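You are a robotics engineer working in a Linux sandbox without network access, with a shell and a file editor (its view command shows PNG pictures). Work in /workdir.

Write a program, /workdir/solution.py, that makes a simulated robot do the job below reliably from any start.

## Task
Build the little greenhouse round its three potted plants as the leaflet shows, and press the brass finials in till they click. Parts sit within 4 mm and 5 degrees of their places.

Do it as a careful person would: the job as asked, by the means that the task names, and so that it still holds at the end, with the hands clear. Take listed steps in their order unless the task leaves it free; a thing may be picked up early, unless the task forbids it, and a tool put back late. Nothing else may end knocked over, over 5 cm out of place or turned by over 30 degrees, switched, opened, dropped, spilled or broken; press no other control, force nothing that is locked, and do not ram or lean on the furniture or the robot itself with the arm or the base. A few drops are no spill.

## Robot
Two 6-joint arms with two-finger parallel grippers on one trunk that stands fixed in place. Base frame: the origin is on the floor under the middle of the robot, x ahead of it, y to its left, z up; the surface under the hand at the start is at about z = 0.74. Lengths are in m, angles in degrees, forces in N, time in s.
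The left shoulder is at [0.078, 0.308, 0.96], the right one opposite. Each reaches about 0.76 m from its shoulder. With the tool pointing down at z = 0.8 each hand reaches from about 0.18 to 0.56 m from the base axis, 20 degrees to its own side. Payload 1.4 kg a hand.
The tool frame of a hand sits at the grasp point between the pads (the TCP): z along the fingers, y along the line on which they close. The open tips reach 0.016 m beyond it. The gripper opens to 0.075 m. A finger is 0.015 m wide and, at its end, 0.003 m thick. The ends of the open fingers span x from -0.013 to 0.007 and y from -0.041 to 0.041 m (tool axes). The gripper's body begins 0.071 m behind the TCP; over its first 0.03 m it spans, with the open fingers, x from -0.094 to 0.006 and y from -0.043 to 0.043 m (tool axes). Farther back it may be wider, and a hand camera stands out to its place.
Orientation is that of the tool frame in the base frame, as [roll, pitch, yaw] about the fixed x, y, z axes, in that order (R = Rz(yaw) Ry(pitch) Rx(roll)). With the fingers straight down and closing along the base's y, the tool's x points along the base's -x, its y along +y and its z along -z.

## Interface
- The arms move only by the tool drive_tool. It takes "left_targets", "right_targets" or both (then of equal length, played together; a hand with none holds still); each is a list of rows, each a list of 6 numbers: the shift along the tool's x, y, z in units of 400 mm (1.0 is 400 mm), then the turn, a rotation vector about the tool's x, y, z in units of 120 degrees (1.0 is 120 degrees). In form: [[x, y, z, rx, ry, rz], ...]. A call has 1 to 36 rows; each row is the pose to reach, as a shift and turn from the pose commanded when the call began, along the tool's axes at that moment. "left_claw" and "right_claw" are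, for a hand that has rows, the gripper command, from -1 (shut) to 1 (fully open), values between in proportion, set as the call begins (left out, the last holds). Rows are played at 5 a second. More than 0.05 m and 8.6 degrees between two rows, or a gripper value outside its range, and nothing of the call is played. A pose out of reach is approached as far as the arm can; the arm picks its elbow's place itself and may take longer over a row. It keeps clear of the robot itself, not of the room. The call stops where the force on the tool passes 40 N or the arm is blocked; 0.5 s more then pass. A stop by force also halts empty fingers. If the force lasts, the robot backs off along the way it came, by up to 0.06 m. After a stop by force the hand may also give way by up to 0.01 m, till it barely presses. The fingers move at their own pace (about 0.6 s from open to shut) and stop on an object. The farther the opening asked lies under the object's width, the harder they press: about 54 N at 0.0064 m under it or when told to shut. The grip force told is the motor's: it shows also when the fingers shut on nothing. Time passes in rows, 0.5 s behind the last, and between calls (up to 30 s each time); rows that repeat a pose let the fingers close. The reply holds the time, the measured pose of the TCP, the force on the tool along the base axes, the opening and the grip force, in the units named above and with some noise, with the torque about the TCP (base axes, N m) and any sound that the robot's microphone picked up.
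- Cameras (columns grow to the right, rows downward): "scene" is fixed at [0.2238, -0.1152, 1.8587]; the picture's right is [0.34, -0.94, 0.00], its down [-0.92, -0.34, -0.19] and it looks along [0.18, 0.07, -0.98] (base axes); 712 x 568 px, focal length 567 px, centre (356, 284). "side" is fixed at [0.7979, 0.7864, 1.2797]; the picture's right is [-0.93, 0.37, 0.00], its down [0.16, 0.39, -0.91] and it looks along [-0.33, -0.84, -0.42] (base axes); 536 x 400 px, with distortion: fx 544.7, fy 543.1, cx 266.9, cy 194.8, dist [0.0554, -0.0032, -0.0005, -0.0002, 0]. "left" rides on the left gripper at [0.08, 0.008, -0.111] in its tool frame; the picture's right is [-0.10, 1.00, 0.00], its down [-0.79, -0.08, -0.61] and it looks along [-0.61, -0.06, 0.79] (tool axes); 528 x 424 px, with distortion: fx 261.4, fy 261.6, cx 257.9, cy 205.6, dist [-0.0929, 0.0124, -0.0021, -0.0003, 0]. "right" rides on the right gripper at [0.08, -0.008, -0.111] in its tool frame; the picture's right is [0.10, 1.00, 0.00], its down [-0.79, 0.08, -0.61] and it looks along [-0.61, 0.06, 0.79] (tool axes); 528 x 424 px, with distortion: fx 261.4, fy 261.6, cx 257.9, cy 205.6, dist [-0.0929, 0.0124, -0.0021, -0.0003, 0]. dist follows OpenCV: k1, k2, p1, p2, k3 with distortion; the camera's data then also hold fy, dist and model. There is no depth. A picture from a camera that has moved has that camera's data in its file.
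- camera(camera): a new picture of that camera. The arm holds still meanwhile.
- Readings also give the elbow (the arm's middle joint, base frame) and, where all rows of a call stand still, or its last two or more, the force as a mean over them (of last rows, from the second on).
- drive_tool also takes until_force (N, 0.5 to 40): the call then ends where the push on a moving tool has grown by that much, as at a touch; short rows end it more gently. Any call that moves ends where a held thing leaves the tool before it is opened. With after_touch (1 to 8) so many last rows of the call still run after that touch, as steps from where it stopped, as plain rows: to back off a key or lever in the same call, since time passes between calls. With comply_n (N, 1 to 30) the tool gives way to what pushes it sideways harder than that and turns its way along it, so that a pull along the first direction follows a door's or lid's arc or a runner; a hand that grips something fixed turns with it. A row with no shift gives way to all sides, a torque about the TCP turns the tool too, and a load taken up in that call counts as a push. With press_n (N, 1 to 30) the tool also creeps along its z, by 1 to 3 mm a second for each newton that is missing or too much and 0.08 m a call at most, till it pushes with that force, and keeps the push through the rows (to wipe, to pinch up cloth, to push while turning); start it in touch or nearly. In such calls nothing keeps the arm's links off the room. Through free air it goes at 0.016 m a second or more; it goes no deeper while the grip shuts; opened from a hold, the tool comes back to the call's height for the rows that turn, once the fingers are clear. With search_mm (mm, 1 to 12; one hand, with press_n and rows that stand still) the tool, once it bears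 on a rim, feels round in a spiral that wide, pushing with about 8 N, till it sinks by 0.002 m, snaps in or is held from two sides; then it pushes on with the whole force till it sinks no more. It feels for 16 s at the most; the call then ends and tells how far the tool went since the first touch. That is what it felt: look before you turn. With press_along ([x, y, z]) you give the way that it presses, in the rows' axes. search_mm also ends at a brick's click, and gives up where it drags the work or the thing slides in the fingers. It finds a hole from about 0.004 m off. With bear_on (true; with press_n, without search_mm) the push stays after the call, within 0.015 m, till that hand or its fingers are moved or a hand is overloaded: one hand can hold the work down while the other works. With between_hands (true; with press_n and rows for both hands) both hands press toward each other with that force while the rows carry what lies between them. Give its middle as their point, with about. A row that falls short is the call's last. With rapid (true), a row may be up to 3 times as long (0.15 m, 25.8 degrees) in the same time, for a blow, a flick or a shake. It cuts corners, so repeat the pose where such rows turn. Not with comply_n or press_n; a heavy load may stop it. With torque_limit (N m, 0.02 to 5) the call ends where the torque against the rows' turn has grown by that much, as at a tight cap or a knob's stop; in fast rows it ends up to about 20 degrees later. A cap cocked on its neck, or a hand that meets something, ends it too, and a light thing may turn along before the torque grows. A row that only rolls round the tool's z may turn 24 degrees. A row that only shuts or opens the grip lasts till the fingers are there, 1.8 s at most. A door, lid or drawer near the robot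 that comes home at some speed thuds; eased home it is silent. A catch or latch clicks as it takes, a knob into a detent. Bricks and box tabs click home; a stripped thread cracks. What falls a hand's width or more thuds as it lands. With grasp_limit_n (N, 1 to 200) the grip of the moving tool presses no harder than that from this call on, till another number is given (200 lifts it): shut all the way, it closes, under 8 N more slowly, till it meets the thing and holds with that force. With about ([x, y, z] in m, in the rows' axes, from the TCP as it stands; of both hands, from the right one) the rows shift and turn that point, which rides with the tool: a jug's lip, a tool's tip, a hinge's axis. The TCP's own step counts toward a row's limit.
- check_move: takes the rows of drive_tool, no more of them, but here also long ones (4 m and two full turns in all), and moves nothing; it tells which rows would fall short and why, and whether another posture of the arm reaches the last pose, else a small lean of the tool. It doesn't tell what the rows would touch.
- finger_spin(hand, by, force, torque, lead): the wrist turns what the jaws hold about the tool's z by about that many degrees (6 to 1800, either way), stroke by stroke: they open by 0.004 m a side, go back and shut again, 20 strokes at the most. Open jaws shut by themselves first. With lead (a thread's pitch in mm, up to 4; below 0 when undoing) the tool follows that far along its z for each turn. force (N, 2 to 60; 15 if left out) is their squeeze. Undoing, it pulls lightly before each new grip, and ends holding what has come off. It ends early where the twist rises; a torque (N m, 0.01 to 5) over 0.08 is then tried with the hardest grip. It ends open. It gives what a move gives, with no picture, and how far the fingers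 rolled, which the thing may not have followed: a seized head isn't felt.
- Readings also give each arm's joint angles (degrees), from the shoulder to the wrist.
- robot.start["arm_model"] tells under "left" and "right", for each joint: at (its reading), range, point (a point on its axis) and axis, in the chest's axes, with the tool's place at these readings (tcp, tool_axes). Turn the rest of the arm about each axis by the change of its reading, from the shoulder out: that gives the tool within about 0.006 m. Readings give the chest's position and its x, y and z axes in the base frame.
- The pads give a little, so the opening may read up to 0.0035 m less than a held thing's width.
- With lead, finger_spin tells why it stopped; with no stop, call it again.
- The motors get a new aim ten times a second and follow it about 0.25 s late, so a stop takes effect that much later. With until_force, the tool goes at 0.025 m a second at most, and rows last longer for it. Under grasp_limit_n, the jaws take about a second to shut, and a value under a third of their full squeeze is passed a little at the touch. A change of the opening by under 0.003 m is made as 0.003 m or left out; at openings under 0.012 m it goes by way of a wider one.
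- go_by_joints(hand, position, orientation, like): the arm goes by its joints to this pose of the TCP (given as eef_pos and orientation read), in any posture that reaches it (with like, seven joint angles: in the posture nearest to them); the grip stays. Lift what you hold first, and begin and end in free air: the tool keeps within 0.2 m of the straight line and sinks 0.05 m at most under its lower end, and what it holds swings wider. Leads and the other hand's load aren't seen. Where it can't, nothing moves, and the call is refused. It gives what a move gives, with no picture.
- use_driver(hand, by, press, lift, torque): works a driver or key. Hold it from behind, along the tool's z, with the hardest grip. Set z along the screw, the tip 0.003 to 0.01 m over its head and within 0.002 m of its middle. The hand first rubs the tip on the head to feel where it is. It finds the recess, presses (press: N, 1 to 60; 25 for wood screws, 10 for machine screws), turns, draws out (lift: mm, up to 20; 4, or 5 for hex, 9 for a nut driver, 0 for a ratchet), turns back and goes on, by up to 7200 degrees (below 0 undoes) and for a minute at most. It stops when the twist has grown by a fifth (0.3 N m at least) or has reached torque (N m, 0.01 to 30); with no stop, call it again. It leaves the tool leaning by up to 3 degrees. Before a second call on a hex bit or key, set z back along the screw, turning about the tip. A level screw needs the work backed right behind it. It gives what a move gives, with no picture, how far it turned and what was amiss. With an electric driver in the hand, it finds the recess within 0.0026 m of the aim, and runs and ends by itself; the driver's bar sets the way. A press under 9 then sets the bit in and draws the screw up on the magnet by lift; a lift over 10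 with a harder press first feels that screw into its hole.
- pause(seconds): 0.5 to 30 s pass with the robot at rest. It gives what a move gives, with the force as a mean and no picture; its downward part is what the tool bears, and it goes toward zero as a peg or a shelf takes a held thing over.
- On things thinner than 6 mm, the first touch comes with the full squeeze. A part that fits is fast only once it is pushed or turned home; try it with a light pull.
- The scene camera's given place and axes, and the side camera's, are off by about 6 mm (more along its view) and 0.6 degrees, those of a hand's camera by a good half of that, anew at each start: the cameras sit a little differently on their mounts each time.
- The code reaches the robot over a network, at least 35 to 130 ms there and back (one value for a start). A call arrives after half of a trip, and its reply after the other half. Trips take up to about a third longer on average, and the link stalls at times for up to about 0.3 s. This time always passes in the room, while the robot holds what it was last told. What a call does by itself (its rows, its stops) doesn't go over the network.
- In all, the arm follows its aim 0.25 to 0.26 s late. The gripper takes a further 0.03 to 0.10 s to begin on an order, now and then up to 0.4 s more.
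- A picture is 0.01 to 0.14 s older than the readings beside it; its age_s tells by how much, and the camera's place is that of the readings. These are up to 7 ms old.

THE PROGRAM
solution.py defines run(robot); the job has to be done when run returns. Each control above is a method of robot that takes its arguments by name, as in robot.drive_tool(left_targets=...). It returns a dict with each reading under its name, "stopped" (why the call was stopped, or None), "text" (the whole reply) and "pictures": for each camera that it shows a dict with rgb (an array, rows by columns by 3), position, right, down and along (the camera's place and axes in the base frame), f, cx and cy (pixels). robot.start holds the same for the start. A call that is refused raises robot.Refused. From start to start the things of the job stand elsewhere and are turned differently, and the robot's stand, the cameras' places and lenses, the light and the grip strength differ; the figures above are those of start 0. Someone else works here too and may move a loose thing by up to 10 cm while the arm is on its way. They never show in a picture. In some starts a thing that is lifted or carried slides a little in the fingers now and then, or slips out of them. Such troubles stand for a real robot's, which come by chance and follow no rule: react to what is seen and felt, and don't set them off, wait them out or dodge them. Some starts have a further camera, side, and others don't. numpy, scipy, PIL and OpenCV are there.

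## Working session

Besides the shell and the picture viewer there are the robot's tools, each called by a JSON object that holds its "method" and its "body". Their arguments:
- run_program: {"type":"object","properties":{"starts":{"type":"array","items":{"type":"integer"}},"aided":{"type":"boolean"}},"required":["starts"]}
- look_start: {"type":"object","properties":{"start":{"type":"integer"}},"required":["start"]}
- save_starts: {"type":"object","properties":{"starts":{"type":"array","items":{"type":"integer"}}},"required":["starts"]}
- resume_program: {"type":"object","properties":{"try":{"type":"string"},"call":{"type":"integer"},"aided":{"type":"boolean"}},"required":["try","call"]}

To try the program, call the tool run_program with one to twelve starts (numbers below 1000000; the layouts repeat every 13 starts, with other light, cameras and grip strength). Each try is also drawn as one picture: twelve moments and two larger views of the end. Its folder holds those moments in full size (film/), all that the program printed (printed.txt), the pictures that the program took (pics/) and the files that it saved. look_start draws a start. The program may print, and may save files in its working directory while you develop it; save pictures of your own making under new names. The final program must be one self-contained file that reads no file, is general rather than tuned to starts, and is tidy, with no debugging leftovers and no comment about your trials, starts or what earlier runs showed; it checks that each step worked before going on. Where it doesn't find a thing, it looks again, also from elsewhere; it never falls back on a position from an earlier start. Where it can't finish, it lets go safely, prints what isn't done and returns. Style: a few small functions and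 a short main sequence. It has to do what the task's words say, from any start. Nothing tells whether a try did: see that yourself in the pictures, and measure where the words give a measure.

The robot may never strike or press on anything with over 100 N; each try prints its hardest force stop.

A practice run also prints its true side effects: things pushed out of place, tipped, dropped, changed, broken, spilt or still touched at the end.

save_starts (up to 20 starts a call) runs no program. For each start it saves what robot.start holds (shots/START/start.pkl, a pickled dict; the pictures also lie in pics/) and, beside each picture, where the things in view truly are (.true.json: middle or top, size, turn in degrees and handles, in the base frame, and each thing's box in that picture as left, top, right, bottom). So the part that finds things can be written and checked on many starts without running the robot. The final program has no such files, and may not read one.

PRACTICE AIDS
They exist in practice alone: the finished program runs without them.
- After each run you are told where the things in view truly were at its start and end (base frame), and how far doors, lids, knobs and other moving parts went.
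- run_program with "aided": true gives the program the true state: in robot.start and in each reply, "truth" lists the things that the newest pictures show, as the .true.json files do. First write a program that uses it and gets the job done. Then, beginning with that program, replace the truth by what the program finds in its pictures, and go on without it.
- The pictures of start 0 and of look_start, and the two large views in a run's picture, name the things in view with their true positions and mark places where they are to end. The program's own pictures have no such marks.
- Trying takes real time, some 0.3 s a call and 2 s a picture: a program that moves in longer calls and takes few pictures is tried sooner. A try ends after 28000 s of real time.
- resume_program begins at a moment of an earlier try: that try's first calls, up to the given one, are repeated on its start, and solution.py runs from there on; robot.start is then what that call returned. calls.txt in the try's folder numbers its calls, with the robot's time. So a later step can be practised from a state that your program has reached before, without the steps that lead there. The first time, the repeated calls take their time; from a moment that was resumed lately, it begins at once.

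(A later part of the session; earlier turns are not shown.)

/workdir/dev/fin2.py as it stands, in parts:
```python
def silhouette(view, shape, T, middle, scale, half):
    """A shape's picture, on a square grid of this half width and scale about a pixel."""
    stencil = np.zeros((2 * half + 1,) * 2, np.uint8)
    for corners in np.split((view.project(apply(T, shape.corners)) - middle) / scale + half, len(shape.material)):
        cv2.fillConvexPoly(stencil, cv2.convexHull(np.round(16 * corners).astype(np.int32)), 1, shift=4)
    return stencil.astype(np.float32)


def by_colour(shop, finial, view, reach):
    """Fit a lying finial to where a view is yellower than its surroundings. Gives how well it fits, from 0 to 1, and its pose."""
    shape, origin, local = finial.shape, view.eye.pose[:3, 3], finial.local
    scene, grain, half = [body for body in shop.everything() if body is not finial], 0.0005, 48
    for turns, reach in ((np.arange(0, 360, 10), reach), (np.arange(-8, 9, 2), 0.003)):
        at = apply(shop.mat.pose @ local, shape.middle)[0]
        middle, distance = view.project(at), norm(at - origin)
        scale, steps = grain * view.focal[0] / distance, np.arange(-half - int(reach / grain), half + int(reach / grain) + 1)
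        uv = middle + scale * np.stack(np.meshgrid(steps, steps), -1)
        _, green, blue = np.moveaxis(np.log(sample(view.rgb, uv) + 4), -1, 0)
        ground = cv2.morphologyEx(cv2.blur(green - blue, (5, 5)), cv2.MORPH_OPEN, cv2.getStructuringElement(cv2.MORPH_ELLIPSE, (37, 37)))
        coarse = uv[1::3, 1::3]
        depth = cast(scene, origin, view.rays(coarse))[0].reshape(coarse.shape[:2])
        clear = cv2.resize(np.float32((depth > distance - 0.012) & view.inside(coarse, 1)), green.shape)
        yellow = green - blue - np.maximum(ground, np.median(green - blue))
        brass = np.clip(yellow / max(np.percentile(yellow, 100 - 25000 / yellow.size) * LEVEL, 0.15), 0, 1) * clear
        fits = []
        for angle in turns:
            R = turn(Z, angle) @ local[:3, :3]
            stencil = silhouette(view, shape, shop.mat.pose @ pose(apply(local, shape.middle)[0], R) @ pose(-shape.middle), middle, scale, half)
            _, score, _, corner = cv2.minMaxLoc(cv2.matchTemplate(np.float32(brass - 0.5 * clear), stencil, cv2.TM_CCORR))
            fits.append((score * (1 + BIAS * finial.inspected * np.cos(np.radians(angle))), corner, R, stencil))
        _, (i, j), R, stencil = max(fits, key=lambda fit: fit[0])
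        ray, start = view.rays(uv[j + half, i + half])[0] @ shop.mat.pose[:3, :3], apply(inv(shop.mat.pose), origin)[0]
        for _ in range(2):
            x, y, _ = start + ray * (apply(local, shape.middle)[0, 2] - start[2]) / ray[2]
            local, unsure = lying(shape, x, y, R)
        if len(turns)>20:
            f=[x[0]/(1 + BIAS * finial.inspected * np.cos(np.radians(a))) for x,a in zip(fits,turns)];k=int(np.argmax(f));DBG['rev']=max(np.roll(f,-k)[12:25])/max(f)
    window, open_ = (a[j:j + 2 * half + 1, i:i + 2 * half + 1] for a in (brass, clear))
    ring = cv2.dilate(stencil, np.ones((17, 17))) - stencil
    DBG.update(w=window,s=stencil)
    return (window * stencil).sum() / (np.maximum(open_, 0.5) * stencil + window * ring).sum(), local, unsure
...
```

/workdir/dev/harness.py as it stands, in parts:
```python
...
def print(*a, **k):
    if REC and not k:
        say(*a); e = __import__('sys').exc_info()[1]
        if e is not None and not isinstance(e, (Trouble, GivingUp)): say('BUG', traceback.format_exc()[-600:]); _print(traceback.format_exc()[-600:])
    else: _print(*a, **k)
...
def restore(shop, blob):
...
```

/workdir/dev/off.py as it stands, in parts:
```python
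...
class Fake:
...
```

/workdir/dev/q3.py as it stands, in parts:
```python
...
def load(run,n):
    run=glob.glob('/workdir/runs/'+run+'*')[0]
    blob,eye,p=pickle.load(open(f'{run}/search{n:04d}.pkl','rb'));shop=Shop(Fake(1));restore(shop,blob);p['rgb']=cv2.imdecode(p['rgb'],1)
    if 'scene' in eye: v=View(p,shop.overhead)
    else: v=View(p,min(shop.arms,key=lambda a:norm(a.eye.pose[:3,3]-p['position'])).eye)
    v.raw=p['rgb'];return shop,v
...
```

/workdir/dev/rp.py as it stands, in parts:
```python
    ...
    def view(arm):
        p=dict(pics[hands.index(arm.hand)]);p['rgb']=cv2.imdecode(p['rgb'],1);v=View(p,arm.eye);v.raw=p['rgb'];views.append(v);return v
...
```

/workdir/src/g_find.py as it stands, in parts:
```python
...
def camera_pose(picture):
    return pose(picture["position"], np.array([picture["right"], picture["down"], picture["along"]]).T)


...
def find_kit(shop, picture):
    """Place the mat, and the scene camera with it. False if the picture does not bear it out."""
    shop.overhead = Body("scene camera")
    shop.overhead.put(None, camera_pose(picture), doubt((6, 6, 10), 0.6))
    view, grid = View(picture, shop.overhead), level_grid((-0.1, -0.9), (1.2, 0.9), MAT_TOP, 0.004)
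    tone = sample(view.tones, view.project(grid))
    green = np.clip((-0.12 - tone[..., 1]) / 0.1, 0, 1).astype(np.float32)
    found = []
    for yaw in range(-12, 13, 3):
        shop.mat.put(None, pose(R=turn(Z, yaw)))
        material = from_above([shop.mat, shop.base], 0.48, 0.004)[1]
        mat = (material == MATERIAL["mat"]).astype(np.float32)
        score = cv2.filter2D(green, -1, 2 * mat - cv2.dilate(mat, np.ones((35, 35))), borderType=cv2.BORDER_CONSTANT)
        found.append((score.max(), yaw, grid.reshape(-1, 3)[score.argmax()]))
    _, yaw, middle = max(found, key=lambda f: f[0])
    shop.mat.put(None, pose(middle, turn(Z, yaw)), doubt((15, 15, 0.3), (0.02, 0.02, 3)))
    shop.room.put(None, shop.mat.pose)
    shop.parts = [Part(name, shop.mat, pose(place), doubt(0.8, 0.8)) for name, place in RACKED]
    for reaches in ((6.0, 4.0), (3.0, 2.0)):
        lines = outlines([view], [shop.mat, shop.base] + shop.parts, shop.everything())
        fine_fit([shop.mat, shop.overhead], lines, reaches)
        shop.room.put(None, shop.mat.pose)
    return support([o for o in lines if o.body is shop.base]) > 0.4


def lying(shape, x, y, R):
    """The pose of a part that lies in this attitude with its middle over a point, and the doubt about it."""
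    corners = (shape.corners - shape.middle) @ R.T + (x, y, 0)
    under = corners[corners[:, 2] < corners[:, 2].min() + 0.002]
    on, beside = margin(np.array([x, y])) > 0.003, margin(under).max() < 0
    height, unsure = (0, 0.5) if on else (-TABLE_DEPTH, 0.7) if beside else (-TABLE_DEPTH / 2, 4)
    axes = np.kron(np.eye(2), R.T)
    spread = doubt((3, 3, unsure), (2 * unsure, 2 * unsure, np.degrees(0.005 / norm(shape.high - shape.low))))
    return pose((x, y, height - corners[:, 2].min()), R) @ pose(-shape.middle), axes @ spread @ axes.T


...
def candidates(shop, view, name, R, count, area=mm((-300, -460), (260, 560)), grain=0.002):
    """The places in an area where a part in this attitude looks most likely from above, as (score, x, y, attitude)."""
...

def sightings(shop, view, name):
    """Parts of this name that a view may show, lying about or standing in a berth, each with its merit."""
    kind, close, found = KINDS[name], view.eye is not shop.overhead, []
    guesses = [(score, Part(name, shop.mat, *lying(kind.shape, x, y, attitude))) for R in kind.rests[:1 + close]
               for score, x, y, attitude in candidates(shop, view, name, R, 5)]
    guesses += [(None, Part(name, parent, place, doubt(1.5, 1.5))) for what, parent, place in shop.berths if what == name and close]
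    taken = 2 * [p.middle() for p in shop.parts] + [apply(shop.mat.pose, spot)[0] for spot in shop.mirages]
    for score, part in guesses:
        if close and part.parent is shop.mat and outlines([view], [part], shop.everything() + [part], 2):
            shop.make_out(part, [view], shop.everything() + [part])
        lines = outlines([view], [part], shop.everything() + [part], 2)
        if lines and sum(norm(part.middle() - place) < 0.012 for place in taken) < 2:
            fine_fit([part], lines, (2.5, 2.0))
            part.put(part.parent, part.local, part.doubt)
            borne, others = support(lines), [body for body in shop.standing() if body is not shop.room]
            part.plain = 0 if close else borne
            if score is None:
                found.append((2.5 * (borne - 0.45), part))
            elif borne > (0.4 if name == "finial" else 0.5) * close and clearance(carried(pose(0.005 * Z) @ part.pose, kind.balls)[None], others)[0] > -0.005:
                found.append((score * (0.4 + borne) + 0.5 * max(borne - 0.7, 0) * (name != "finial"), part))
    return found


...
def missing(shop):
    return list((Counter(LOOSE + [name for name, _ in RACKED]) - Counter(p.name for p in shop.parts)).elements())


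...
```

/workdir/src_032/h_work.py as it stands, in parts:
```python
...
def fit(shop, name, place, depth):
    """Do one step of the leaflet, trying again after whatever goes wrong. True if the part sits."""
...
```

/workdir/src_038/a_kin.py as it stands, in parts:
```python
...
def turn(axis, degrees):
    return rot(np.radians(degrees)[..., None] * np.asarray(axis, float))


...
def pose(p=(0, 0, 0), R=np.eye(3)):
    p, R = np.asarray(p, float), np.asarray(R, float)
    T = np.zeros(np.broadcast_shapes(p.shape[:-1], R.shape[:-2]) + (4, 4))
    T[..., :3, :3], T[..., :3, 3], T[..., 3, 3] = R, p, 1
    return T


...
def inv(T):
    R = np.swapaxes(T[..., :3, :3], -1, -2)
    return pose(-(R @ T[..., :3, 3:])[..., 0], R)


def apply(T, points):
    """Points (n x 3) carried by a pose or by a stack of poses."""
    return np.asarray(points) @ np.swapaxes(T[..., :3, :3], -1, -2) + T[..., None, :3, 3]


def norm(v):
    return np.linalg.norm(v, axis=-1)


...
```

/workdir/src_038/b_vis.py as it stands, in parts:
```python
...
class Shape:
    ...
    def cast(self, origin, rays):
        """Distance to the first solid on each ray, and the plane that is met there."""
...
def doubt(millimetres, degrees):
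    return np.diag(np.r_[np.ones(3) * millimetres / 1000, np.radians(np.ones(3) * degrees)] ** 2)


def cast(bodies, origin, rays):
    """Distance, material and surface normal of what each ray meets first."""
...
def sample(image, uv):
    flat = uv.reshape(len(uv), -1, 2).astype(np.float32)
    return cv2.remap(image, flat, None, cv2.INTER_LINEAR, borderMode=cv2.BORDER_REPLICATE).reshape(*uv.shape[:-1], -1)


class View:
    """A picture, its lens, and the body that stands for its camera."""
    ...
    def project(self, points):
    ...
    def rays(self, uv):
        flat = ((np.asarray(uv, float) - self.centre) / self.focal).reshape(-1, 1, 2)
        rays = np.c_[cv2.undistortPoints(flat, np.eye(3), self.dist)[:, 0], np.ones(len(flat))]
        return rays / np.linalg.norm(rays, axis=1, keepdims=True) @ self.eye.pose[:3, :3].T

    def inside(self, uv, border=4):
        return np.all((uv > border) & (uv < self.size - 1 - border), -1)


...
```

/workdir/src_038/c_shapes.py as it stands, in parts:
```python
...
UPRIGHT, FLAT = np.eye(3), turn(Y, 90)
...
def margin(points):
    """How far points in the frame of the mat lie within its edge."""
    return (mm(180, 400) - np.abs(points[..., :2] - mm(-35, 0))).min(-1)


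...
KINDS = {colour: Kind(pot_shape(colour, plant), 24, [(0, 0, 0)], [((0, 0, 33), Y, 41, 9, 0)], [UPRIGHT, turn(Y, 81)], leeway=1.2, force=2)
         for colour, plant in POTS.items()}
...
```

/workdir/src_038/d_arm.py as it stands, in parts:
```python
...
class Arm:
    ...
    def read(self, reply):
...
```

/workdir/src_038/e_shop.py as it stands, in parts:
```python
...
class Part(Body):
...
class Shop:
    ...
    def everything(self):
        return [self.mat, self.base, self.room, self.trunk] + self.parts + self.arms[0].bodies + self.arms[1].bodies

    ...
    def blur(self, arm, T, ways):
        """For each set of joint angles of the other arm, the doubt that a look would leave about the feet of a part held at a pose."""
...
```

```bash
cd /workdir; cat dev/q23.py; cat dev/q2.py; cat dev/pl.sh; cat dev/q19.py; ls runs | tail -12; ls runs/038_start23 | grep -v -E '^look' | head -50 | tr '\n' ' '
```

```text
exec(open('/workdir/dev/q22.py').read().split("if __name__=='__main__' and")[0]);exec(open('/workdir/dev/fin2.py').read())
tiles=[];S=97;last=None;t0=time.time()
for r,n,m,g in D[int(sys.argv[1])::int(sys.argv[2])]:
    shop,v,part=setup(g);part.inspected=False
    q,local,_=by_colour(shop,part,v,0.025);mid=apply(local,part.shape.middle)[0]*1000;yaw=np.degrees(np.arctan2(local[1,2],local[0,2]))
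    sight=abs(unit(v.eye.pose[:3,3]-part.middle())@(shop.mat.pose@local)[:3,2])
    if r!=last: print('\n'+r,end=' ');last=r
    print(f'{n}:({mid[0]:.0f},{mid[1]:.0f},{yaw:.0f}) q{q*100:.0f} r{DBG["rev"]*100:.0f} s{sight*10:.0f};',end=' ')
    t=np.repeat(DBG['w'][...,None]*200,3,2);e=DBG['s']-cv2.erode(DBG['s'],np.ones((3,3)));t[e>0]=t[e>0]*0.5+(127,0,127)
    t=t.astype(np.uint8).copy();cv2.putText(t,f'{n} {q:.2f}',(2,10),0,.35,(0,255,255),1);tiles.append(t)
print('\n',(time.time()-t0)/len(tiles))
tiles+=[0*tiles[0]]*(-len(tiles)%16)
cv2.imwrite('/tmp/a.jpg',np.vstack([np.hstack(tiles[i:i+16]) for i in range(0,len(tiles),16)]),[1,95])
"""q2.py "(A,B)" "pulled options" layouts"""
exec(open('/workdir/dev/q3.py').read().split("if __name__")[0])
A,B=eval(sys.argv[1]);PU=eval(sys.argv[2])
def layout(k):
    cache=f'/workdir/dev/lay{k}.pkl'
    if not os.path.exists(cache):
        fs=[f for f in sorted(glob.glob('/workdir/runs/0[23]*/search0008.pkl'),reverse=True) if int(f.split('/')[-2].split('start')[1])%13==k]
        if fs:
            blob,eye,p=pickle.load(open(fs[0],'rb'));shop=Shop(Fake(1));restore(shop,blob);p['rgb']=cv2.imdecode(p['rgb'],1);search(shop,View(p,shop.overhead),.2)
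        else:
            try: shop=real(k)
            except: shop=offline(k)
        pickle.dump([(p.name,p.local) for p in shop.parts],open(cache,'wb'))
    shop=offline(k);shop.parts=[Part(n,shop.mat,T,doubt(1,1)) for n,T in pickle.load(open(cache,'rb'))];return shop
if __name__=='__main__' and sys.argv[0].endswith('q2.py'):
 for start in map(int,sys.argv[3:]):
  for pulled in PU:
    shop=layout(start);K=shop.mat.pose;t0=time.time();s=f'L{start} {K[0,3]:.2f},{K[1,3]:.3f} p{pulled}'
    if pulled:
        for part in [p for p in shop.parts if p.name not in POTS and margin(apply(p.local,p.shape.middle))[0]<.01]:
            plan=Plan(shop,part,np.eye(4),0);c,_,arm,g,way=plan.easiest_grip();old=part.local;part.local=inv(g.poses[0]);part.width=g.widths[0]
            part.local=inv(K)@plan.refuge(arm);s+=f' [{part.name[:2]} {c:.1f}{arm.hand[0]} {part.local[0,3]*1000:.0f},{part.local[1,3]*1000:.0f}]'
        sw=np.degrees((apply(K,HANDLE)[0,0]-pulled)/(HANDLE-PIVOT)[1]);goal=K@pose(PIVOT,turn(Z,sw))@pose(-PIVOT)
        for p in shop.parts:
            if p.name in POTS: p.put(shop.base,STEPS[list(POTS).index(p.name)][1],doubt(.5,.5));p.home=p.local
        g=handle_grip(shop,shop.arms[0],goal);shop.mat.put(None,goal);handle_grip(shop,shop.arms[0],K);s+=f' sw{sw:.0f}'
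    for i,(name,place,depth) in enumerate(STEPS[:B]):
        res=[];some=[p for p in shop.parts if p.name==name and p.home is None]
        if not some: continue
        for part in some if i>=A else ():
            plan=Plan(shop,part,place,depth/1000)
            c,_,*g=plan.first_grip()
            if np.isfinite(c): res.append((c,part,plan,g))
        if i<A: part=some[0]
        elif not res: s+=f' FAIL-{name}';part=some[0]
        else:
            c,part,plan,(arm,g,way)=min(res,key=lambda r:r[0]);t=f' {name[:2]}{c:.1f}{arm.hand[0]}'
            for k in range(4):
                c,what,how=plan.onward(arm,g)[0];t+='>'*(what=='pass')+'P'*(what=='park')
                if what!='pass':break
                arm,g=shop.other(arm),how
            s+=t
        part.put(shop.base,place,doubt(.5,.5));part.home=place
    print(s,f'({time.time()-t0:.0f}s)',flush=True)
#!/bin/bash
# compact log: pl.sh RUN FROM TO
awk -v a=$2 -v b=$3 '{ if (match($0,/^\[[0-9]+\]/)) n=substr($0,2,RLENGTH-2)+0; if (n>=a && n<=b) print }' /workdir/runs/$1*/log.txt | sed -E 's/np\.(float64|int64)\(([^)]*)\)/\2/g; s/array//g; s/ +/ /g; s/\[ /[/g; s/ \]/]/g; s/-0\. /0 /g; s/0\. /0 /g; s/-?0\.\]/0]/g; s/ sd \[.*\]( BASE|$)/\1/; s/(look [lr]) \[([^ ]+ [^ ]+ [^ ]+) [^]]*\]/\1 [\2]/; s/\] ([lr]) \[([^ ]+ [^ ]+ [^ ]+) [^]]*\]/] \1 [\2]/' | cut -c1-200
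exec(open('/workdir/dev/rp.py').read().split("if __name__=='__main__':\n    run=")[0])
for a in sys.argv[1:]:
    r,n=a.split(':');run=glob.glob('/workdir/runs/'+r+'*')[0]
    shop,views,part=replay(run,int(n));arm=shop.arms[0];goal=stands(shop)[0]
    for y in (200,250):
      yaw, lean = np.array(list(itertools.product((90, -90), (0, -12, 12,-24,24)))).T
      poses = pose(mm(-105,y,2.5), turn(Z, yaw) @ turn(Y, 180 + lean)) @ pose(-TIP[0])
      c1 = ease_along(arm, shop.mat.pose @ poses, [0.002 * Z, 0.03 * Z, 0.06 * Z], 0.036, shop.standing(), np.zeros(len(poses)))
      c2= ease_along(arm, goal @ poses, [0 * Z, 0.06 * Z], 0.036, [], np.zeros(len(poses)))
      q=arm.ik(shop.mat.pose@poses);g=clearance(arm.balls(q,0.036)[0],[p for p in shop.parts if p.home is not None],0.06)
      for i in range(len(poses)):
        if np.isfinite(c1[i]+c2[i]): print(a,y,yaw[i],lean[i],c1[i].round(1),c2[i].round(1),'gap',(g[i]*1000).round(),np.degrees(q[i]).round())
036_start18
036_start28
036_start51
036_start7
037_start16
037_start20
037_start25
037_start35
038_start21
038_start23
038_start38
038_start41
calls.txt film film.png log.pkl log.txt pics printed.txt search0008.pkl search0161.pkl search0172.pkl search0175.pkl solution.py step00_38.pkl step01_68.pkl step02_103.pkl step03_139.pkl step04_310.pkl step05_351.pkl step06_399.pkl step07_437.pkl step08_868.pkl step09_940.pkl step10_1011.pkl step11_1080.pkl step12_1122.pkl step13_1174.pkl step14_1219.pkl step15_1297.pkl step16_1380.pkl step17_1451.pkl step18_1498.pkl 
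```

```bash
cd /workdir; cat dev/q22.py; cat dev/rp.py; sh dev/pl.sh 038_start41 140 200 | grep -v -E 'settle|blur' | cut -c1-170
```

```text
exec(open('/workdir/dev/rp.py').read().split("if __name__=='__main__':\n    run=")[0])
D=pickle.load(open('/workdir/dev/findata.pkl','rb'))
def setup(g):
    shop=Shop(Fake(1));restore(shop,g['blob']);arm=shop.arms[HANDS.index(g['hand'])]
    eye=Body('eye',None,None,g['eye']);f,c,d=g['cam']
    v=View(dict(rgb=g['raw'],f=f[0],fy=f[1],cx=c[0]+.5,cy=c[1]+.5,dist=d),eye);v.raw=g['raw']
    return shop,v,shop.parts[g['w']]
if __name__=='__main__' and sys.argv[0].endswith('q22.py'):
    tiles=[];S=130
    for r,n,m,g in D[::8]:
        shop,v,part=setup(g);c=v.project(part.middle()[None])[0];h=int(32*v.focal[0]/1000/norm(part.middle()-v.eye.pose[:3,3]))
        crop=lambda im:cv2.resize(cv2.getRectSubPix(im.astype(np.float32),(2*h,2*h),tuple(c)),(S,S),interpolation=cv2.INTER_NEAREST)
        l=np.log(v.rgb+4);y=crop(l[...,1]-l[...,2]);y2=crop(l[...,1]-l[...,2]-0.6*(l[...,0]-l[...,1]))
        t=[crop(v.rgb)[...,::-1]]+[np.repeat(np.clip((a-np.median(a))*400+60,0,255)[...,None],3,2) for a in (y,y2)]
        t=np.hstack(t).astype(np.uint8).copy();cv2.putText(t,f'{r[2]}.{r[9:]}:{n}',(2,12),0,.4,(0,255,255),1);tiles.append(t)
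    tiles+=[0*tiles[0]]*(-len(tiles)%4)
    cv2.imwrite('/tmp/a.jpg',np.vstack([np.hstack(tiles[i:i+4]) for i in range(0,len(tiles),4)]))
"""replay looks: rp.py RUNDIR N..."""
exec(open('/workdir/dev/off.py').read()); exec(open('/workdir/dev/harness.py').read())
def replay(run,n,prep=None):
    blob,hands,w,pics=pickle.load(open(f'{run}/look{n:04d}.pkl','rb'))
    shop=Shop(Fake(1));restore(shop,blob);views=[]
    def view(arm):
        p=dict(pics[hands.index(arm.hand)]);p['rgb']=cv2.imdecode(p['rgb'],1);v=View(p,arm.eye);v.raw=p['rgb'];views.append(v);return v
    shop.view=view;part=shop.parts[w] if w is not None else None
    if prep: prep(shop,part)
    P=part.local if part else None;t=time.time()
    shop.look([shop.arms[HANDS.index(h)] for h in hands],part);t=time.time()-t
    if part: print(n,part.name,f'{part.shown:.2f}',[(round(support(L),2),int(sum(o.worth.sum() for o in L))) for L in [outlines([v],[part],shop.everything(),2.4) for v in views]],twist_of(inv(P)@part.local)*U,f'{t:.1f}s')
    return shop,views,part
if __name__=='__main__':
    run=glob.glob('/workdir/runs/'+sys.argv[1]+'*')[0];ims=[]
    for n in map(int,sys.argv[2:]):
        shop,views,part=replay(run,n)
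        ims.append(np.hstack([overlay(v,[shop.mat,shop.base]+shop.parts,shop.everything())[:600] for v in views]))
    w=max(i.shape[1] for i in ims);cv2.imwrite('/tmp/a.jpg',np.vstack([np.pad(i,((0,0),(0,w-i.shape[1]),(0,0))) for i in ims[:2]]))
[143] look r [0 0.2 0.6] l [0 -0.1 0.1] yellow 0.70 [0.5 0.5 0.5 -0.2 0.3 0]
[143] DONE yellow [-0.5 0.5 0.5 -0.3 -0.2 0]
[143] === 3 post t=248 real=163
[151] stock ea 0.91 ri 0.96 ro 0.99 ro 0.98 fi 0.57 fi 0.59
[151] move_mat (([-69.1, 1. , 0 , 0 , 0 , 7.3]),)
[152] stock ea 0.90 ri 0.96 ro 0.98 ro 0.98 fi 0.61 fi 0.57
[152] pick cost 1.6
[152] take ('eaves', 'right', 'at', ([141.7, -307. , -0.3]), 'tilt', 38.0, 'w', 24.0, ([-46. , 6.7, 15.7]))
[155] look r [0.6 2.7 -1.8] eaves 0.97 [0.8 0.3 0.5 -0.2 0.2 -0.1]
[157] look r [0.1 0.6 -0.2] eaves 0.97 [0 0.1 0 0 -0.1 0]
[159] look r [0.1 0 0] eaves 0.97 [0 0.1 0 0 -0.1 0]
[161] look r [-0.2 0.2 0.2] eaves 0.96 [0 -0.2 -0.1 0 0 0]
[164] grip 200 op 23.0 [0 0.2 0 0 0 0.1] q [-17. 67. -35. 20 4. -5.]
[165] REPLY drive_tool stopped in row 9 (right hand): the held thing left the tool; the commanded pose is now the measured one None
[166] A setback: the eaves has slipped out.
[166] peer (['eaves'], ([138.2, -307.3]))
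[169] look r [-0.1 0.9 -0.4] 
[170] search eye ['eaves'] [('eaves', 0.41, [132.0, -306.0, 0.0])]
[173] stock ri 0.96 ro 0.99 ro 0.98 fi 0.58 fi 0.52 ea 0.96
[173] pick cost 1.4
[173] take ('ridge', 'left', 'at', ([-233.8, -179.8, -9.]), 'tilt', 30.0, 'w', 12.0, ([0 , 49.5, 18.8]))
[178] look l [0.5 1.6 -2.1] ridge 0.66 [-0.5 0 0.3 -0.2 0.4 -0.1]
[180] look l [0.4 0.5 -0.4] ridge 0.63 [0.1 0 0 0 0.1 0]
[182] look l [0.5 0.3 -0.3] ridge 0.57 [-0.4 -0.1 0 0 0.2 0]
[184] grip 200 op 11.2 [0.2 -2. 1.5 -0.4 0 -0.1] q [-68. 69. -41. 32. -8. 14.]
[185] set_down ('left', ([343.9, -152. , 749.]))
[188] look l [0.7 0.5 0.1] ridge 0.80 [-0.4 -0.8 1.9 -0.1 -0.4 -0.7]
[192] sink False 3 [[-0.7, -0.3, -1.1]] F [-0.3 0.8 6.5]
[198] stock ri 0.69 ro 0.99 ro 0.98 fi 0.58 fi 0.60 ea 0.98
[198] pick cost 0.6
[198] take ('finial', 'left', 'at', ([-184.3, 444.3, -3.1]), 'tilt', 0.0, 'w', 12.0, ([-12., 0., 19.]))
```

```bash
cd /workdir; cat > /tmp/ed1.py <<'EOF'
import re
def sub(path, old, new, count=1):
    s = open(path).read()
    assert s.count(old) >= 1, (path, old)
    assert count != 1 or s.count(old) == 1, ('many', path, old)
    open(path, 'w').write(s.replace(old, new))
EOF
cat > /tmp/e1.py <<'EOF'
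exec(open('/tmp/ed1.py').read())
C,D,E,F,G,H,I=(f'src/{n}.py' for n in 'c_shapes d_arm e_shop f_plan g_find h_work i_main'.split())
# --- finial by colour
s=open(G).read();a=s.index('def by_colour');b=s.index('def sightings')
s=s[:a]+'''def silhouette(view, shape, T, middle, scale, half):
    """A shape's picture, on a square grid of this scale and half width about a pixel."""
    stencil = np.zeros((2 * half + 1,) * 2, np.uint8)
    for corners in np.split((view.project(apply(T, shape.corners)) - middle) / scale + half, len(shape.material)):
        cv2.fillConvexPoly(stencil, cv2.convexHull(np.round(16 * corners).astype(np.int32)), 1, shift=4)
    return stencil.astype(np.float32)


def brass_in(view, uv, scene, distance):
    """How much yellower than its surroundings each pixel of a grid is, from 0 to 1, and whether nothing nearer hides it."""
    _, green, blue = np.moveaxis(np.log(sample(view.rgb, uv) + 4), -1, 0)
    ground = cv2.morphologyEx(cv2.blur(green - blue, (5, 5)), cv2.MORPH_OPEN, cv2.getStructuringElement(cv2.MORPH_ELLIPSE, (37, 37)))
    yellow, coarse = green - blue - np.maximum(ground, np.median(green - blue)), uv[1::3, 1::3]
    depth = cast(scene, view.eye.pose[:3, 3], view.rays(coarse))[0].reshape(coarse.shape[:2])
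    clear = cv2.resize(np.float32((depth > distance - 0.012) & view.inside(coarse, 1)), green.shape)
    return np.clip(yellow / max(0.75 * np.percentile(yellow, 100 - 25000 / yellow.size), 0.15), 0, 1) * clear, clear


def by_colour(shop, finial, view, reach):
    """Fit a lying finial by its colour, since its edges mislead on the brown table. Gives the fit's quality, the pose and its doubt."""
    shape, local, origin, grain, half = finial.shape, finial.local, view.eye.pose[:3, 3], 0.0005, 48
    scene, start = [body for body in shop.everything() if body is not finial], apply(inv(shop.mat.pose), origin)[0]
    for turns, reach in ((np.arange(0, 360, 10), reach), (np.arange(-8, 9, 2), 0.003)):
        at = apply(local, shape.middle)[0]
        middle, scale = view.project(apply(shop.mat.pose, at)[0]), grain * view.focal[0] / norm(at - start)
        steps = np.arange(-half - int(reach / grain), half + int(reach / grain) + 1)
        uv, fits = middle + scale * np.stack(np.meshgrid(steps, steps), -1), []
        brass, clear = brass_in(view, uv, scene, norm(at - start))
        for angle in turns:
            R = turn(Z, angle) @ local[:3, :3]
            stencil = silhouette(view, shape, shop.mat.pose @ pose(at, R) @ pose(-shape.middle), middle, scale, half)
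            _, score, _, corner = cv2.minMaxLoc(cv2.matchTemplate(np.float32(brass - 0.5 * clear), stencil, cv2.TM_CCORR))
            fits.append((score * (1 + 0.04 * finial.inspected * np.cos(np.radians(angle))), corner, R, stencil))
        _, (i, j), R, stencil = max(fits, key=lambda fit: fit[0])
        ray = view.rays(uv[j + half, i + half])[0] @ shop.mat.pose[:3, :3]
        for _ in range(2):
            x, y, _ = start + ray * (apply(local, shape.middle)[0, 2] - start[2]) / ray[2]
            local, unsure = lying(shape, x, y, R)
    brass, clear = (image[j:j + 2 * half + 1, i:i + 2 * half + 1] for image in (brass, clear))
    ring = cv2.dilate(stencil, np.ones((17, 17))) - stencil
    return (brass * stencil).sum() / (np.maximum(clear, 0.5) * stencil + brass * ring).sum(), local, unsure


'''+s[b:]
open(G,'w').write(s)
sub(G,'''    on, beside = margin(np.array([x, y])) > 0.003, margin(under).max() < 0
''','''    on, beside = margin(np.array([x, y])) > 0.003, margin(under).max() < 0
    if np.ptp(corners, axis=0).max() < 0.04:  # too small to lie across the edge
        on, beside = margin(np.array([x, y])) > -0.003, True
''')
EOF
python /tmp/e1.py; cat dev/off.py; cat > dev/q24.py <<'EOF'
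"""quality of finial colour fit in logged searches: candidates"""
exec(open('/workdir/dev/rp.py').read().split("if __name__=='__main__':\n    run=")[0])
for f in sorted(glob.glob('/workdir/runs/03[5-8]*/search*.pkl')):
    blob,eye,p=pickle.load(open(f,'rb'));shop=Shop(Fake(1));restore(shop,blob)
    if (eye=='scene camera')!=(sys.argv[1]=='o') or 'finial' not in missing(shop): continue
    p['rgb']=cv2.imdecode(p['rgb'],1)
    if eye!='scene camera':
        arm=min(shop.arms,key=lambda a:norm(a.eye.pose[:3,3]-p['position']));v=View(p,arm.eye)
    else:
        v=View(p,shop.overhead)
        for n in [n for n in missing(shop) if n!='finial']:
            m,part=max(sightings(shop,v,n),key=lambda s:s[0],default=(0,None))
            if m>.3: shop.parts.append(part)
    s=f.split('/runs/')[1].replace('_start','.').replace('/search',':')[1:-4]+f' L{int(f.split("start")[1].split("/")[0])%13}'
    for score,x,y,R in candidates(shop,v,'finial',FLAT,4):
        part=Part('finial',shop.mat,*lying(KINDS['finial'].shape,x,y,R));q,local,_=by_colour(shop,part,v,0.006);mid=apply(local,part.shape.middle)[0]*1000
        if q>.25 or score>.3: s+=f' | {mid[0]:.0f},{mid[1]:.0f},{np.degrees(np.arctan2(local[1,2],local[0,2])):.0f} s{score*100:.0f} q{q*100:.0f}'
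    print(s,flush=True)
EOF
python dev/q24.py o
```

```text
"""offline shop from saved starts"""
import time,sys,pickle,json,glob
for f in sorted(glob.glob('/workdir/src/[a-i]_*.py')): exec(compile(open(f).read(),f,'exec'))
np.set_printoptions(precision=2,suppress=True,linewidth=200)
NAMES={'corner post':'post','wide pane':'wide','narrow pane':'narrow','gable':'gable','eaves frame':'eaves','ridge bar':'ridge','roof pane':'roof','small aloe pot':'blue','small moss pot':'red','small houseleek pot':'yellow'}
def truth(start):
    T={}
    for f in glob.glob(f'/workdir/shots/{start%13}/pics/*.true.json'):
        for t in json.load(open(f))['things']: T[(t['name'],tuple(t['centre']))]=t
    w=max(t['centre'] for t in T.values() if t['name']=='wide pane')
    K=pose((w[0]-.11,w[1]-.225,.749))
    return K,[(NAMES[t['name']],inv(K)@pose((*t['centre'][:2],t['foot_top_z'][0]),turn(Z,t['yaw']+90.))) for t in T.values()]
class Fake:
    def __init__(s,start): s.start=pickle.load(open(f'/workdir/shots/{start%13}/start.pkl','rb'))
def offline(start):
    shop=Shop(Fake(start));K,L=truth(start);shop.mat.put(None,K);shop.room.put(None,K)
    shop.parts=[Part(n,shop.mat,pose(p),doubt(.5,.5)) for n,p in RACKED]+[Part(n,shop.mat,T,doubt(1,1)) for n,T in L if n in LOOSE]
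    rng=np.random.default_rng(start)
    for n in ('roof','roof','finial','finial')[sum(p.name=='roof' for p in shop.parts):]:
        while 1:
            T=pose((rng.uniform(-.22,.1),rng.uniform(-.35,.35),.006*(n=='finial')),turn(Z,rng.uniform(0,360))@(turn(Y,90.) if n=='finial' else np.eye(3)))
            if clearance(carried(pose(.012*Z)@K@T,KINDS[n].balls)[None],shop.standing())[0]>.008:break
        shop.parts.append(Part(n,shop.mat,T,doubt(1,1)))
    return shop
def overlay(view,bodies,scene,s=2):
    im=cv2.resize(np.clip(view.rgb[...,::-1],0,255).astype(np.uint8),None,fx=s,fy=s,interpolation=cv2.INTER_CUBIC)
    for o in outlines([view],bodies,scene,3/s*1.5):
        for u in o.pixels(): cv2.circle(im,tuple(((u+.5)*s*16-8).astype(int)),8,(255,0,255),-1,cv2.LINE_AA,4)
    return im
def parked(start):
    L=pickle.load(open(f'/workdir/runs/009_start{start}/log.pkl','rb'));shop=Shop(Fake(start))
    for a in shop.arms: a.reading=a.aim=L[a.hand,0.075][2];a.update()
    return shop,L
def real(start):
    shop=Shop(Fake(start));K,L=truth(start);shop.mat.put(None,K);shop.room.put(None,K)
    shop.parts=[Part(n,shop.mat,T,doubt(1,1)) for n,T in pickle.load(open(f'/workdir/dev/found{start}.pkl','rb'))]
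    return shop
35.0:0008 L0 | -80,331,-165 s44 q70 | -201,252,25 s43 q66
35.1:0008 L1 | -199,288,-180 s46 q66 | -19,323,94 s43 q54
35.11:0008 L11 | -79,160,136 s48 q64 | -197,58,-12 s38 q61 | 173,-431,109 s20 q29
35.9:0008 L9 | -194,170,42 s57 q70 | -196,262,129 s57 q66 | -192,258,-50 s15 q56
36.18:0008 L5 | -184,115,155 s44 q65 | -209,312,106 s35 q61 | -218,-220,-108 s22 q61 | -183,115,-24 s18 q62
36.28:0008 L2 | -174,454,-133 s41 q58 | -242,293,-100 s34 q57 | -223,-38,112 s30 q45 | -222,-23,68 s23 q43
36.28:0287 L2 | -8,141,46 s53 q66 | -63,154,-93 s43 q60 | -10,139,-132 s13 q63
36.51:0008 L12 | -90,335,46 s47 q56 | -225,193,78 s34 q52 | -243,-46,51 s22 q35
36.51:0356 L12 | -84,327,-133 s43 q58
36.51:0429 L12 | -94,331,-131 s41 q58 | -101,366,89 s23 q42
36.7:0008 L7 | -126,102,-175 s43 q66 | -228,194,-83 s35 q49 | -265,448,-88 s24 q35 | -265,348,-92 s24 q33
37.16:0008 L3 | -17,150,-139 s51 q66 | -121,326,129 s47 q69 | -207,224,-28 s28 q34 | -209,239,30 s20 q41
37.16:0190 L3 | -115,331,125 s50 q70
37.16:1061 L3 | -162,-78,68 s47 q68 | -163,-82,-110 s13 q61
37.16:1078 L3 | -162,-78,68 s47 q68 | -163,-82,-110 s14 q61
37.20:0008 L7 | -126,102,-177 s44 q69 | -227,193,98 s32 q47
37.20:0180 L7 | -227,193,98 s32 q46
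37.20:0257 L7 | -228,193,-80 s33 q48
37.25:0008 L12 | -92,330,-123 s38 q56 | -223,184,-70 s31 q47
37.25:0039 L12 | -223,184,-70 s30 q48
37.25:0169 L12 | -223,184,-70 s30 q47
37.25:0218 L12 | -223,184,-70 s30 q47 | -226,190,93 s13 q42
37.25:0275 L12 | -223,184,-70 s30 q47
37.25:0309 L12 | -87,329,-131 s39 q60 | -222,117,108 s26 q58 | 181,-455,166 s24 q26
37.25:1689 L12 | -221,118,106 s25 q56 | -238,144,-59 s21 q39
37.25:1748 L12 | -221,118,106 s26 q57 | -239,143,-60 s21 q41
37.25:1795 L12
37.25:1848 L12
37.25:1901 L12
37.35:0008 L9 | -196,262,127 s54 q67 | -194,170,40 s54 q68
37.35:0978 L9 | -205,262,125 s46 q67 | -281,-375,102 s19 q29 | -281,-379,-80 s17 q29
38.21:0008 L8 | -161,331,-137 s39 q65 | -233,214,-12 s30 q56 | -263,167,-90 s17 q33 | -263,176,-91 s14 q32
38.21:0189 L8 | -233,214,-14 s29 q56 | -263,168,-90 s18 q36 | -263,74,-90 s14 q43 | -263,174,87 s13 q37
38.21:0283 L8 | -234,214,-14 s29 q55 | -263,175,-90 s19 q41 | -267,79,110 s14 q44 | -263,173,-90 s13 q40
38.21:0371 L8 | -233,214,-12 s29 q56 | -263,176,-90 s17 q37
38.21:0465 L8 | -233,214,-14 s29 q56 | -263,172,-90 s19 q44 | -263,177,87 s14 q42 | -263,75,-90 s13 q40
38.21:1319 L8 | -167,329,-135 s37 q64 | -188,32,174 s27 q62 | -257,171,-91 s15 q33
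38.21:1394 L8 | -257,171,-91 s17 q35
38.21:1522 L8 | -257,171,-90 s16 q36
38.21:1579 L8 | -260,179,103 s15 q33
38.21:1670 L8 | 116,-111,-87 s42 q63 | -257,171,-90 s16 q32
38.21:1766 L8 | 69,-113,127 s34 q60 | -257,173,-90 s18 q37
38.21:1786 L8 | 69,-113,127 s33 q59 | -257,171,-90 s16 q37
38.21:1902 L8 | 116,-111,-83 s41 q63 | -257,171,-90 s20 q40
38.21:1944 L8 | 116,-111,-84 s42 q64 | -257,169,-91 s18 q39
38.21:2026 L8 | 116,-111,-87 s42 q63 | -257,171,-90 s16 q34 | -258,82,89 s15 q41
38.21:2057 L8 | 68,-114,127 s33 q58 | -257,159,-90 s14 q29
38.23:0008 L10 | -119,399,27 s53 q69 | -257,382,74 s40 q60 | -207,190,16 s39 q25 | -216,184,4 s26 q32
38.23:0175 L10 | -256,382,70 s39 q58
38.38:0008 L12 | -91,331,-129 s52 q63 | -224,186,109 s29 q52 | -248,-59,-79 s22 q30 | -86,336,38 s18 q53
38.38:0039 L12 | -225,192,87 s28 q51
38.38:0208 L12 | -225,193,81 s30 q54
38.38:0291 L12 | -225,192,83 s28 q54
38.38:0348 L12 | -225,192,87 s28 q52
38.38:0391 L12 | -223,182,-71 s29 q51
38.38:0496 L12 | -224,183,-71 s28 q52
38.38:0586 L12 | -225,191,87 s28 q53
38.38:0607 L12 | -225,192,87 s29 q52
38.41:0008 L2 | -174,456,46 s40 q51 | -244,294,80 s32 q48 | -264,546,-89 s21 q33 | 202,-416,2 s21 q57
```

```bash
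cd /workdir; sed -i "s/if q>.25 or score>.3:/if q>.38 or score>.3:/; s/    print(s,flush=True)/    if '|' in s: print(s,flush=True)/" dev/q24.py; python dev/q24.py c | cut -c1-140 | awk 'NR<=70'
```

```text
36.51:0294 L12 | -224,187,-80 s56 q76
36.51:0437 L12 | -91,335,-125 s55 q61 | -97,364,87 s11 q59 | -96,331,-145 s9 q50
36.51:0441 L12 | -91,334,-125 s52 q61 | -257,539,-87 s30 q56 | -258,491,-90 s28 q55 | -258,513,-86 s27 q57
36.51:0445 L12 | -92,332,-133 s51 q63 | -52,237,86 s18 q60 | -51,251,83 s12 q58 | -52,224,-91 s11 q60
36.51:0449 L12 | -91,333,-131 s50 q60 | -273,-4,89 s38 q9
36.51:0453 L12 | -91,333,-133 s51 q61 | -96,331,-141 s13 q47 | -85,337,29 s13 q47
36.51:0457 L12 | -91,333,-133 s58 q63 | -259,315,92 s27 q47 | -259,301,-90 s25 q48
36.51:0461 L12 | -91,332,-131 s37 q53 | -52,236,89 s9 q53 | -91,332,-130 s9 q55
36.51:0469 L12 | -260,-33,73 s33 q17
36.51:0473 L12 | -275,-164,-55 s27 q59 | -277,-162,124 s20 q59 | -75,-227,-110 s13 q71 | -268,-177,-58 s13 q44
36.51:0477 L12 | -259,-102,-62 s31 q59 | -276,-77,125 s15 q58
36.7:0195 L7 | -242,186,-165 s41 q55 | -248,185,-160 s9 q48
37.16:1071 L3 | -161,-78,66 s62 q80
37.16:1082 L3 | -161,-79,68 s56 q75 | -162,-83,-108 s15 q66 | -57,-225,5 s15 q39
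37.16:1086 L3 | -226,333,122 s16 q54
37.16:1090 L3 | -99,475,-93 s22 q52 | -96,495,-101 s20 q50 | -87,546,-100 s19 q38 | -95,506,91 s18 q49
37.16:1102 L3 | -161,-77,68 s50 q72 | -216,161,-115 s39 q40 | -204,161,-46 s35 q17
37.20:0177 L7 | -227,196,102 s57 q76 | -227,193,-78 s19 q75
37.20:0184 L7 | -227,194,104 s55 q70 | -226,192,-74 s18 q68 | -228,203,102 s13 q45 | -125,101,-178 s11 q70
37.20:0188 L7 | 13,428,-90 s7 q38
37.20:0196 L7 | -227,194,106 s52 q58 | -265,346,-88 s15 q42 | -226,191,-68 s15 q55
37.20:0200 L7 | -51,202,-80 s2 q60
37.20:0204 L7 | -226,194,105 s54 q63 | -229,201,111 s15 q43
37.20:0216 L7 | -227,194,100 s53 q77 | -227,194,99 s32 q77 | -227,193,99 s20 q77 | -227,192,-83 s17 q75
37.20:0220 L7 | -226,194,98 s45 q70 | -226,195,99 s44 q70 | -227,193,99 s25 q70 | -226,189,-82 s21 q68
37.20:0254 L7 | -227,195,100 s56 q76 | -228,202,93 s17 q51
37.20:0261 L7 | -227,194,104 s58 q74 | -226,192,-76 s17 q73 | -228,202,105 s15 q51
37.20:0265 L7 | -265,461,-90 s21 q45 | -265,441,90 s20 q42 | -266,505,92 s19 q45 | -265,477,-90 s19 q44
37.20:0273 L7 | -227,194,108 s53 q56 | -268,276,-94 s19 q51 | -268,283,87 s18 q54 | -267,260,-92 s16 q48
37.20:0277 L7 | -50,206,-83 s6 q58 | -55,198,-120 s3 q48
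37.20:0281 L7 | -227,193,104 s52 q57
37.20:0285 L7 | -52,232,89 s11 q49 | -52,221,92 s10 q48
37.20:0289 L7 | -227,193,101 s55 q70 | -225,185,-72 s16 q53
37.25:0043 L12 | -224,186,-82 s33 q48 | -282,191,-34 s15 q47 | -225,196,80 s14 q43
37.25:0166 L12 | -224,186,-82 s46 q69 | -268,339,118 s23 q57
37.25:0173 L12 | -223,187,-76 s41 q53 | -267,539,-89 s32 q56 | -268,496,-88 s31 q55 | -268,474,-86 s29 q54
37.25:0177 L12 | -51,214,92 s13 q46 | -51,241,-89 s12 q48 | -52,204,-87 s11 q48
37.25:0181 L12 | -223,186,-66 s45 q54
37.25:0185 L12 | 25,420,-42 s10 q39 | 1,207,-86 s5 q43
37.25:0189 L12 | -224,186,-81 s45 q54 | -266,-66,-94 s18 q38 | -265,251,92 s18 q40
37.25:0201 L12 | -225,188,94 s34 q72 | -225,188,92 s22 q73 | -225,187,93 s19 q72
37.25:0205 L12 | 33,-99,-78 s11 q41 | 26,-98,-14 s8 q44
37.25:0209 L12 | -225,183,-81 s30 q52 | -225,182,-81 s15 q53 | -225,181,-80 s13 q53
37.25:0213 L12 | -224,187,-82 s50 q72
37.25:0226 L12 | -224,189,100 s38 q53 | -271,542,89 s35 q57 | -271,512,-90 s32 q59 | -270,444,88 s31 q55
37.25:0230 L12 | -98,364,-89 s8 q61 | 14,429,-90 s7 q41 | -53,233,-95 s5 q52
37.25:0234 L12 | -223,186,107 s42 q55 | -271,264,-90 s31 q56 | -271,251,92 s30 q56 | -271,339,-88 s29 q58
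37.25:0238 L12 | 14,435,-84 s18 q57 | -97,365,-91 s15 q55
37.25:0242 L12 | -224,188,101 s44 q54 | -273,362,-94 s31 q15
37.25:0246 L12 | -224,186,-81 s43 q60 | -224,187,-81 s19 q59
37.25:0250 L12 | -224,186,-79 s46 q56 | -224,191,86 s17 q54
37.25:0254 L12 | 1,232,-84 s10 q39
37.25:0266 L12 | -22,-422,20 s21 q43 | -62,-75,-84 s15 q56
37.25:0270 L12 | 4,-424,79 s20 q38
37.25:0279 L12 | -224,186,-84 s45 q67 | -223,180,-78 s11 q54
37.25:1686 L12 | -235,210,53 s4 q56 | -236,209,48 s3 q60
37.25:1693 L12 | -216,239,-83 s35 q50 | -216,227,93 s28 q55 | -222,227,-81 s26 q45 | -216,244,91 s18 q53
37.25:1703 L12 | 189,405,139 s15 q46
37.25:1719 L12 | 105,219,89 s7 q45
37.25:1723 L12 | -228,162,-82 s32 q13
37.25:1743 L12 | -97,-403,177 s35 q31
37.25:1752 L12 | -215,223,-95 s34 q31
37.25:1799 L12 | -270,455,89 s34 q59 | -272,473,109 s32 q48 | -270,454,-90 s31 q57 | -270,440,-90 s30 q57
37.25:1803 L12 | 17,425,-74 s19 q46 | 1,235,-90 s17 q60 | -1,249,105 s14 q60
37.25:1811 L12 | 10,426,-100 s17 q49 | -52,208,-89 s15 q58 | -52,228,94 s15 q55 | 2,207,-97 s14 q58
37.25:1815 L12 | -279,231,51 s31 q5 | -276,302,61 s30 q5
37.25:1819 L12 | -98,365,-93 s15 q63 | 9,425,-96 s13 q48 | 103,226,96 s12 q52 | 103,239,99 s11 q54
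37.25:1829 L12 | -255,78,-58 s34 q47 | -286,-22,-38 s25 q54 | -264,91,107 s23 q59 | -290,122,105 s21 q52
37.25:1833 L12 | -72,-225,-126 s14 q64 | -95,348,128 s12 q57
37.25:1837 L12 | -263,-96,-52 s24 q60
```

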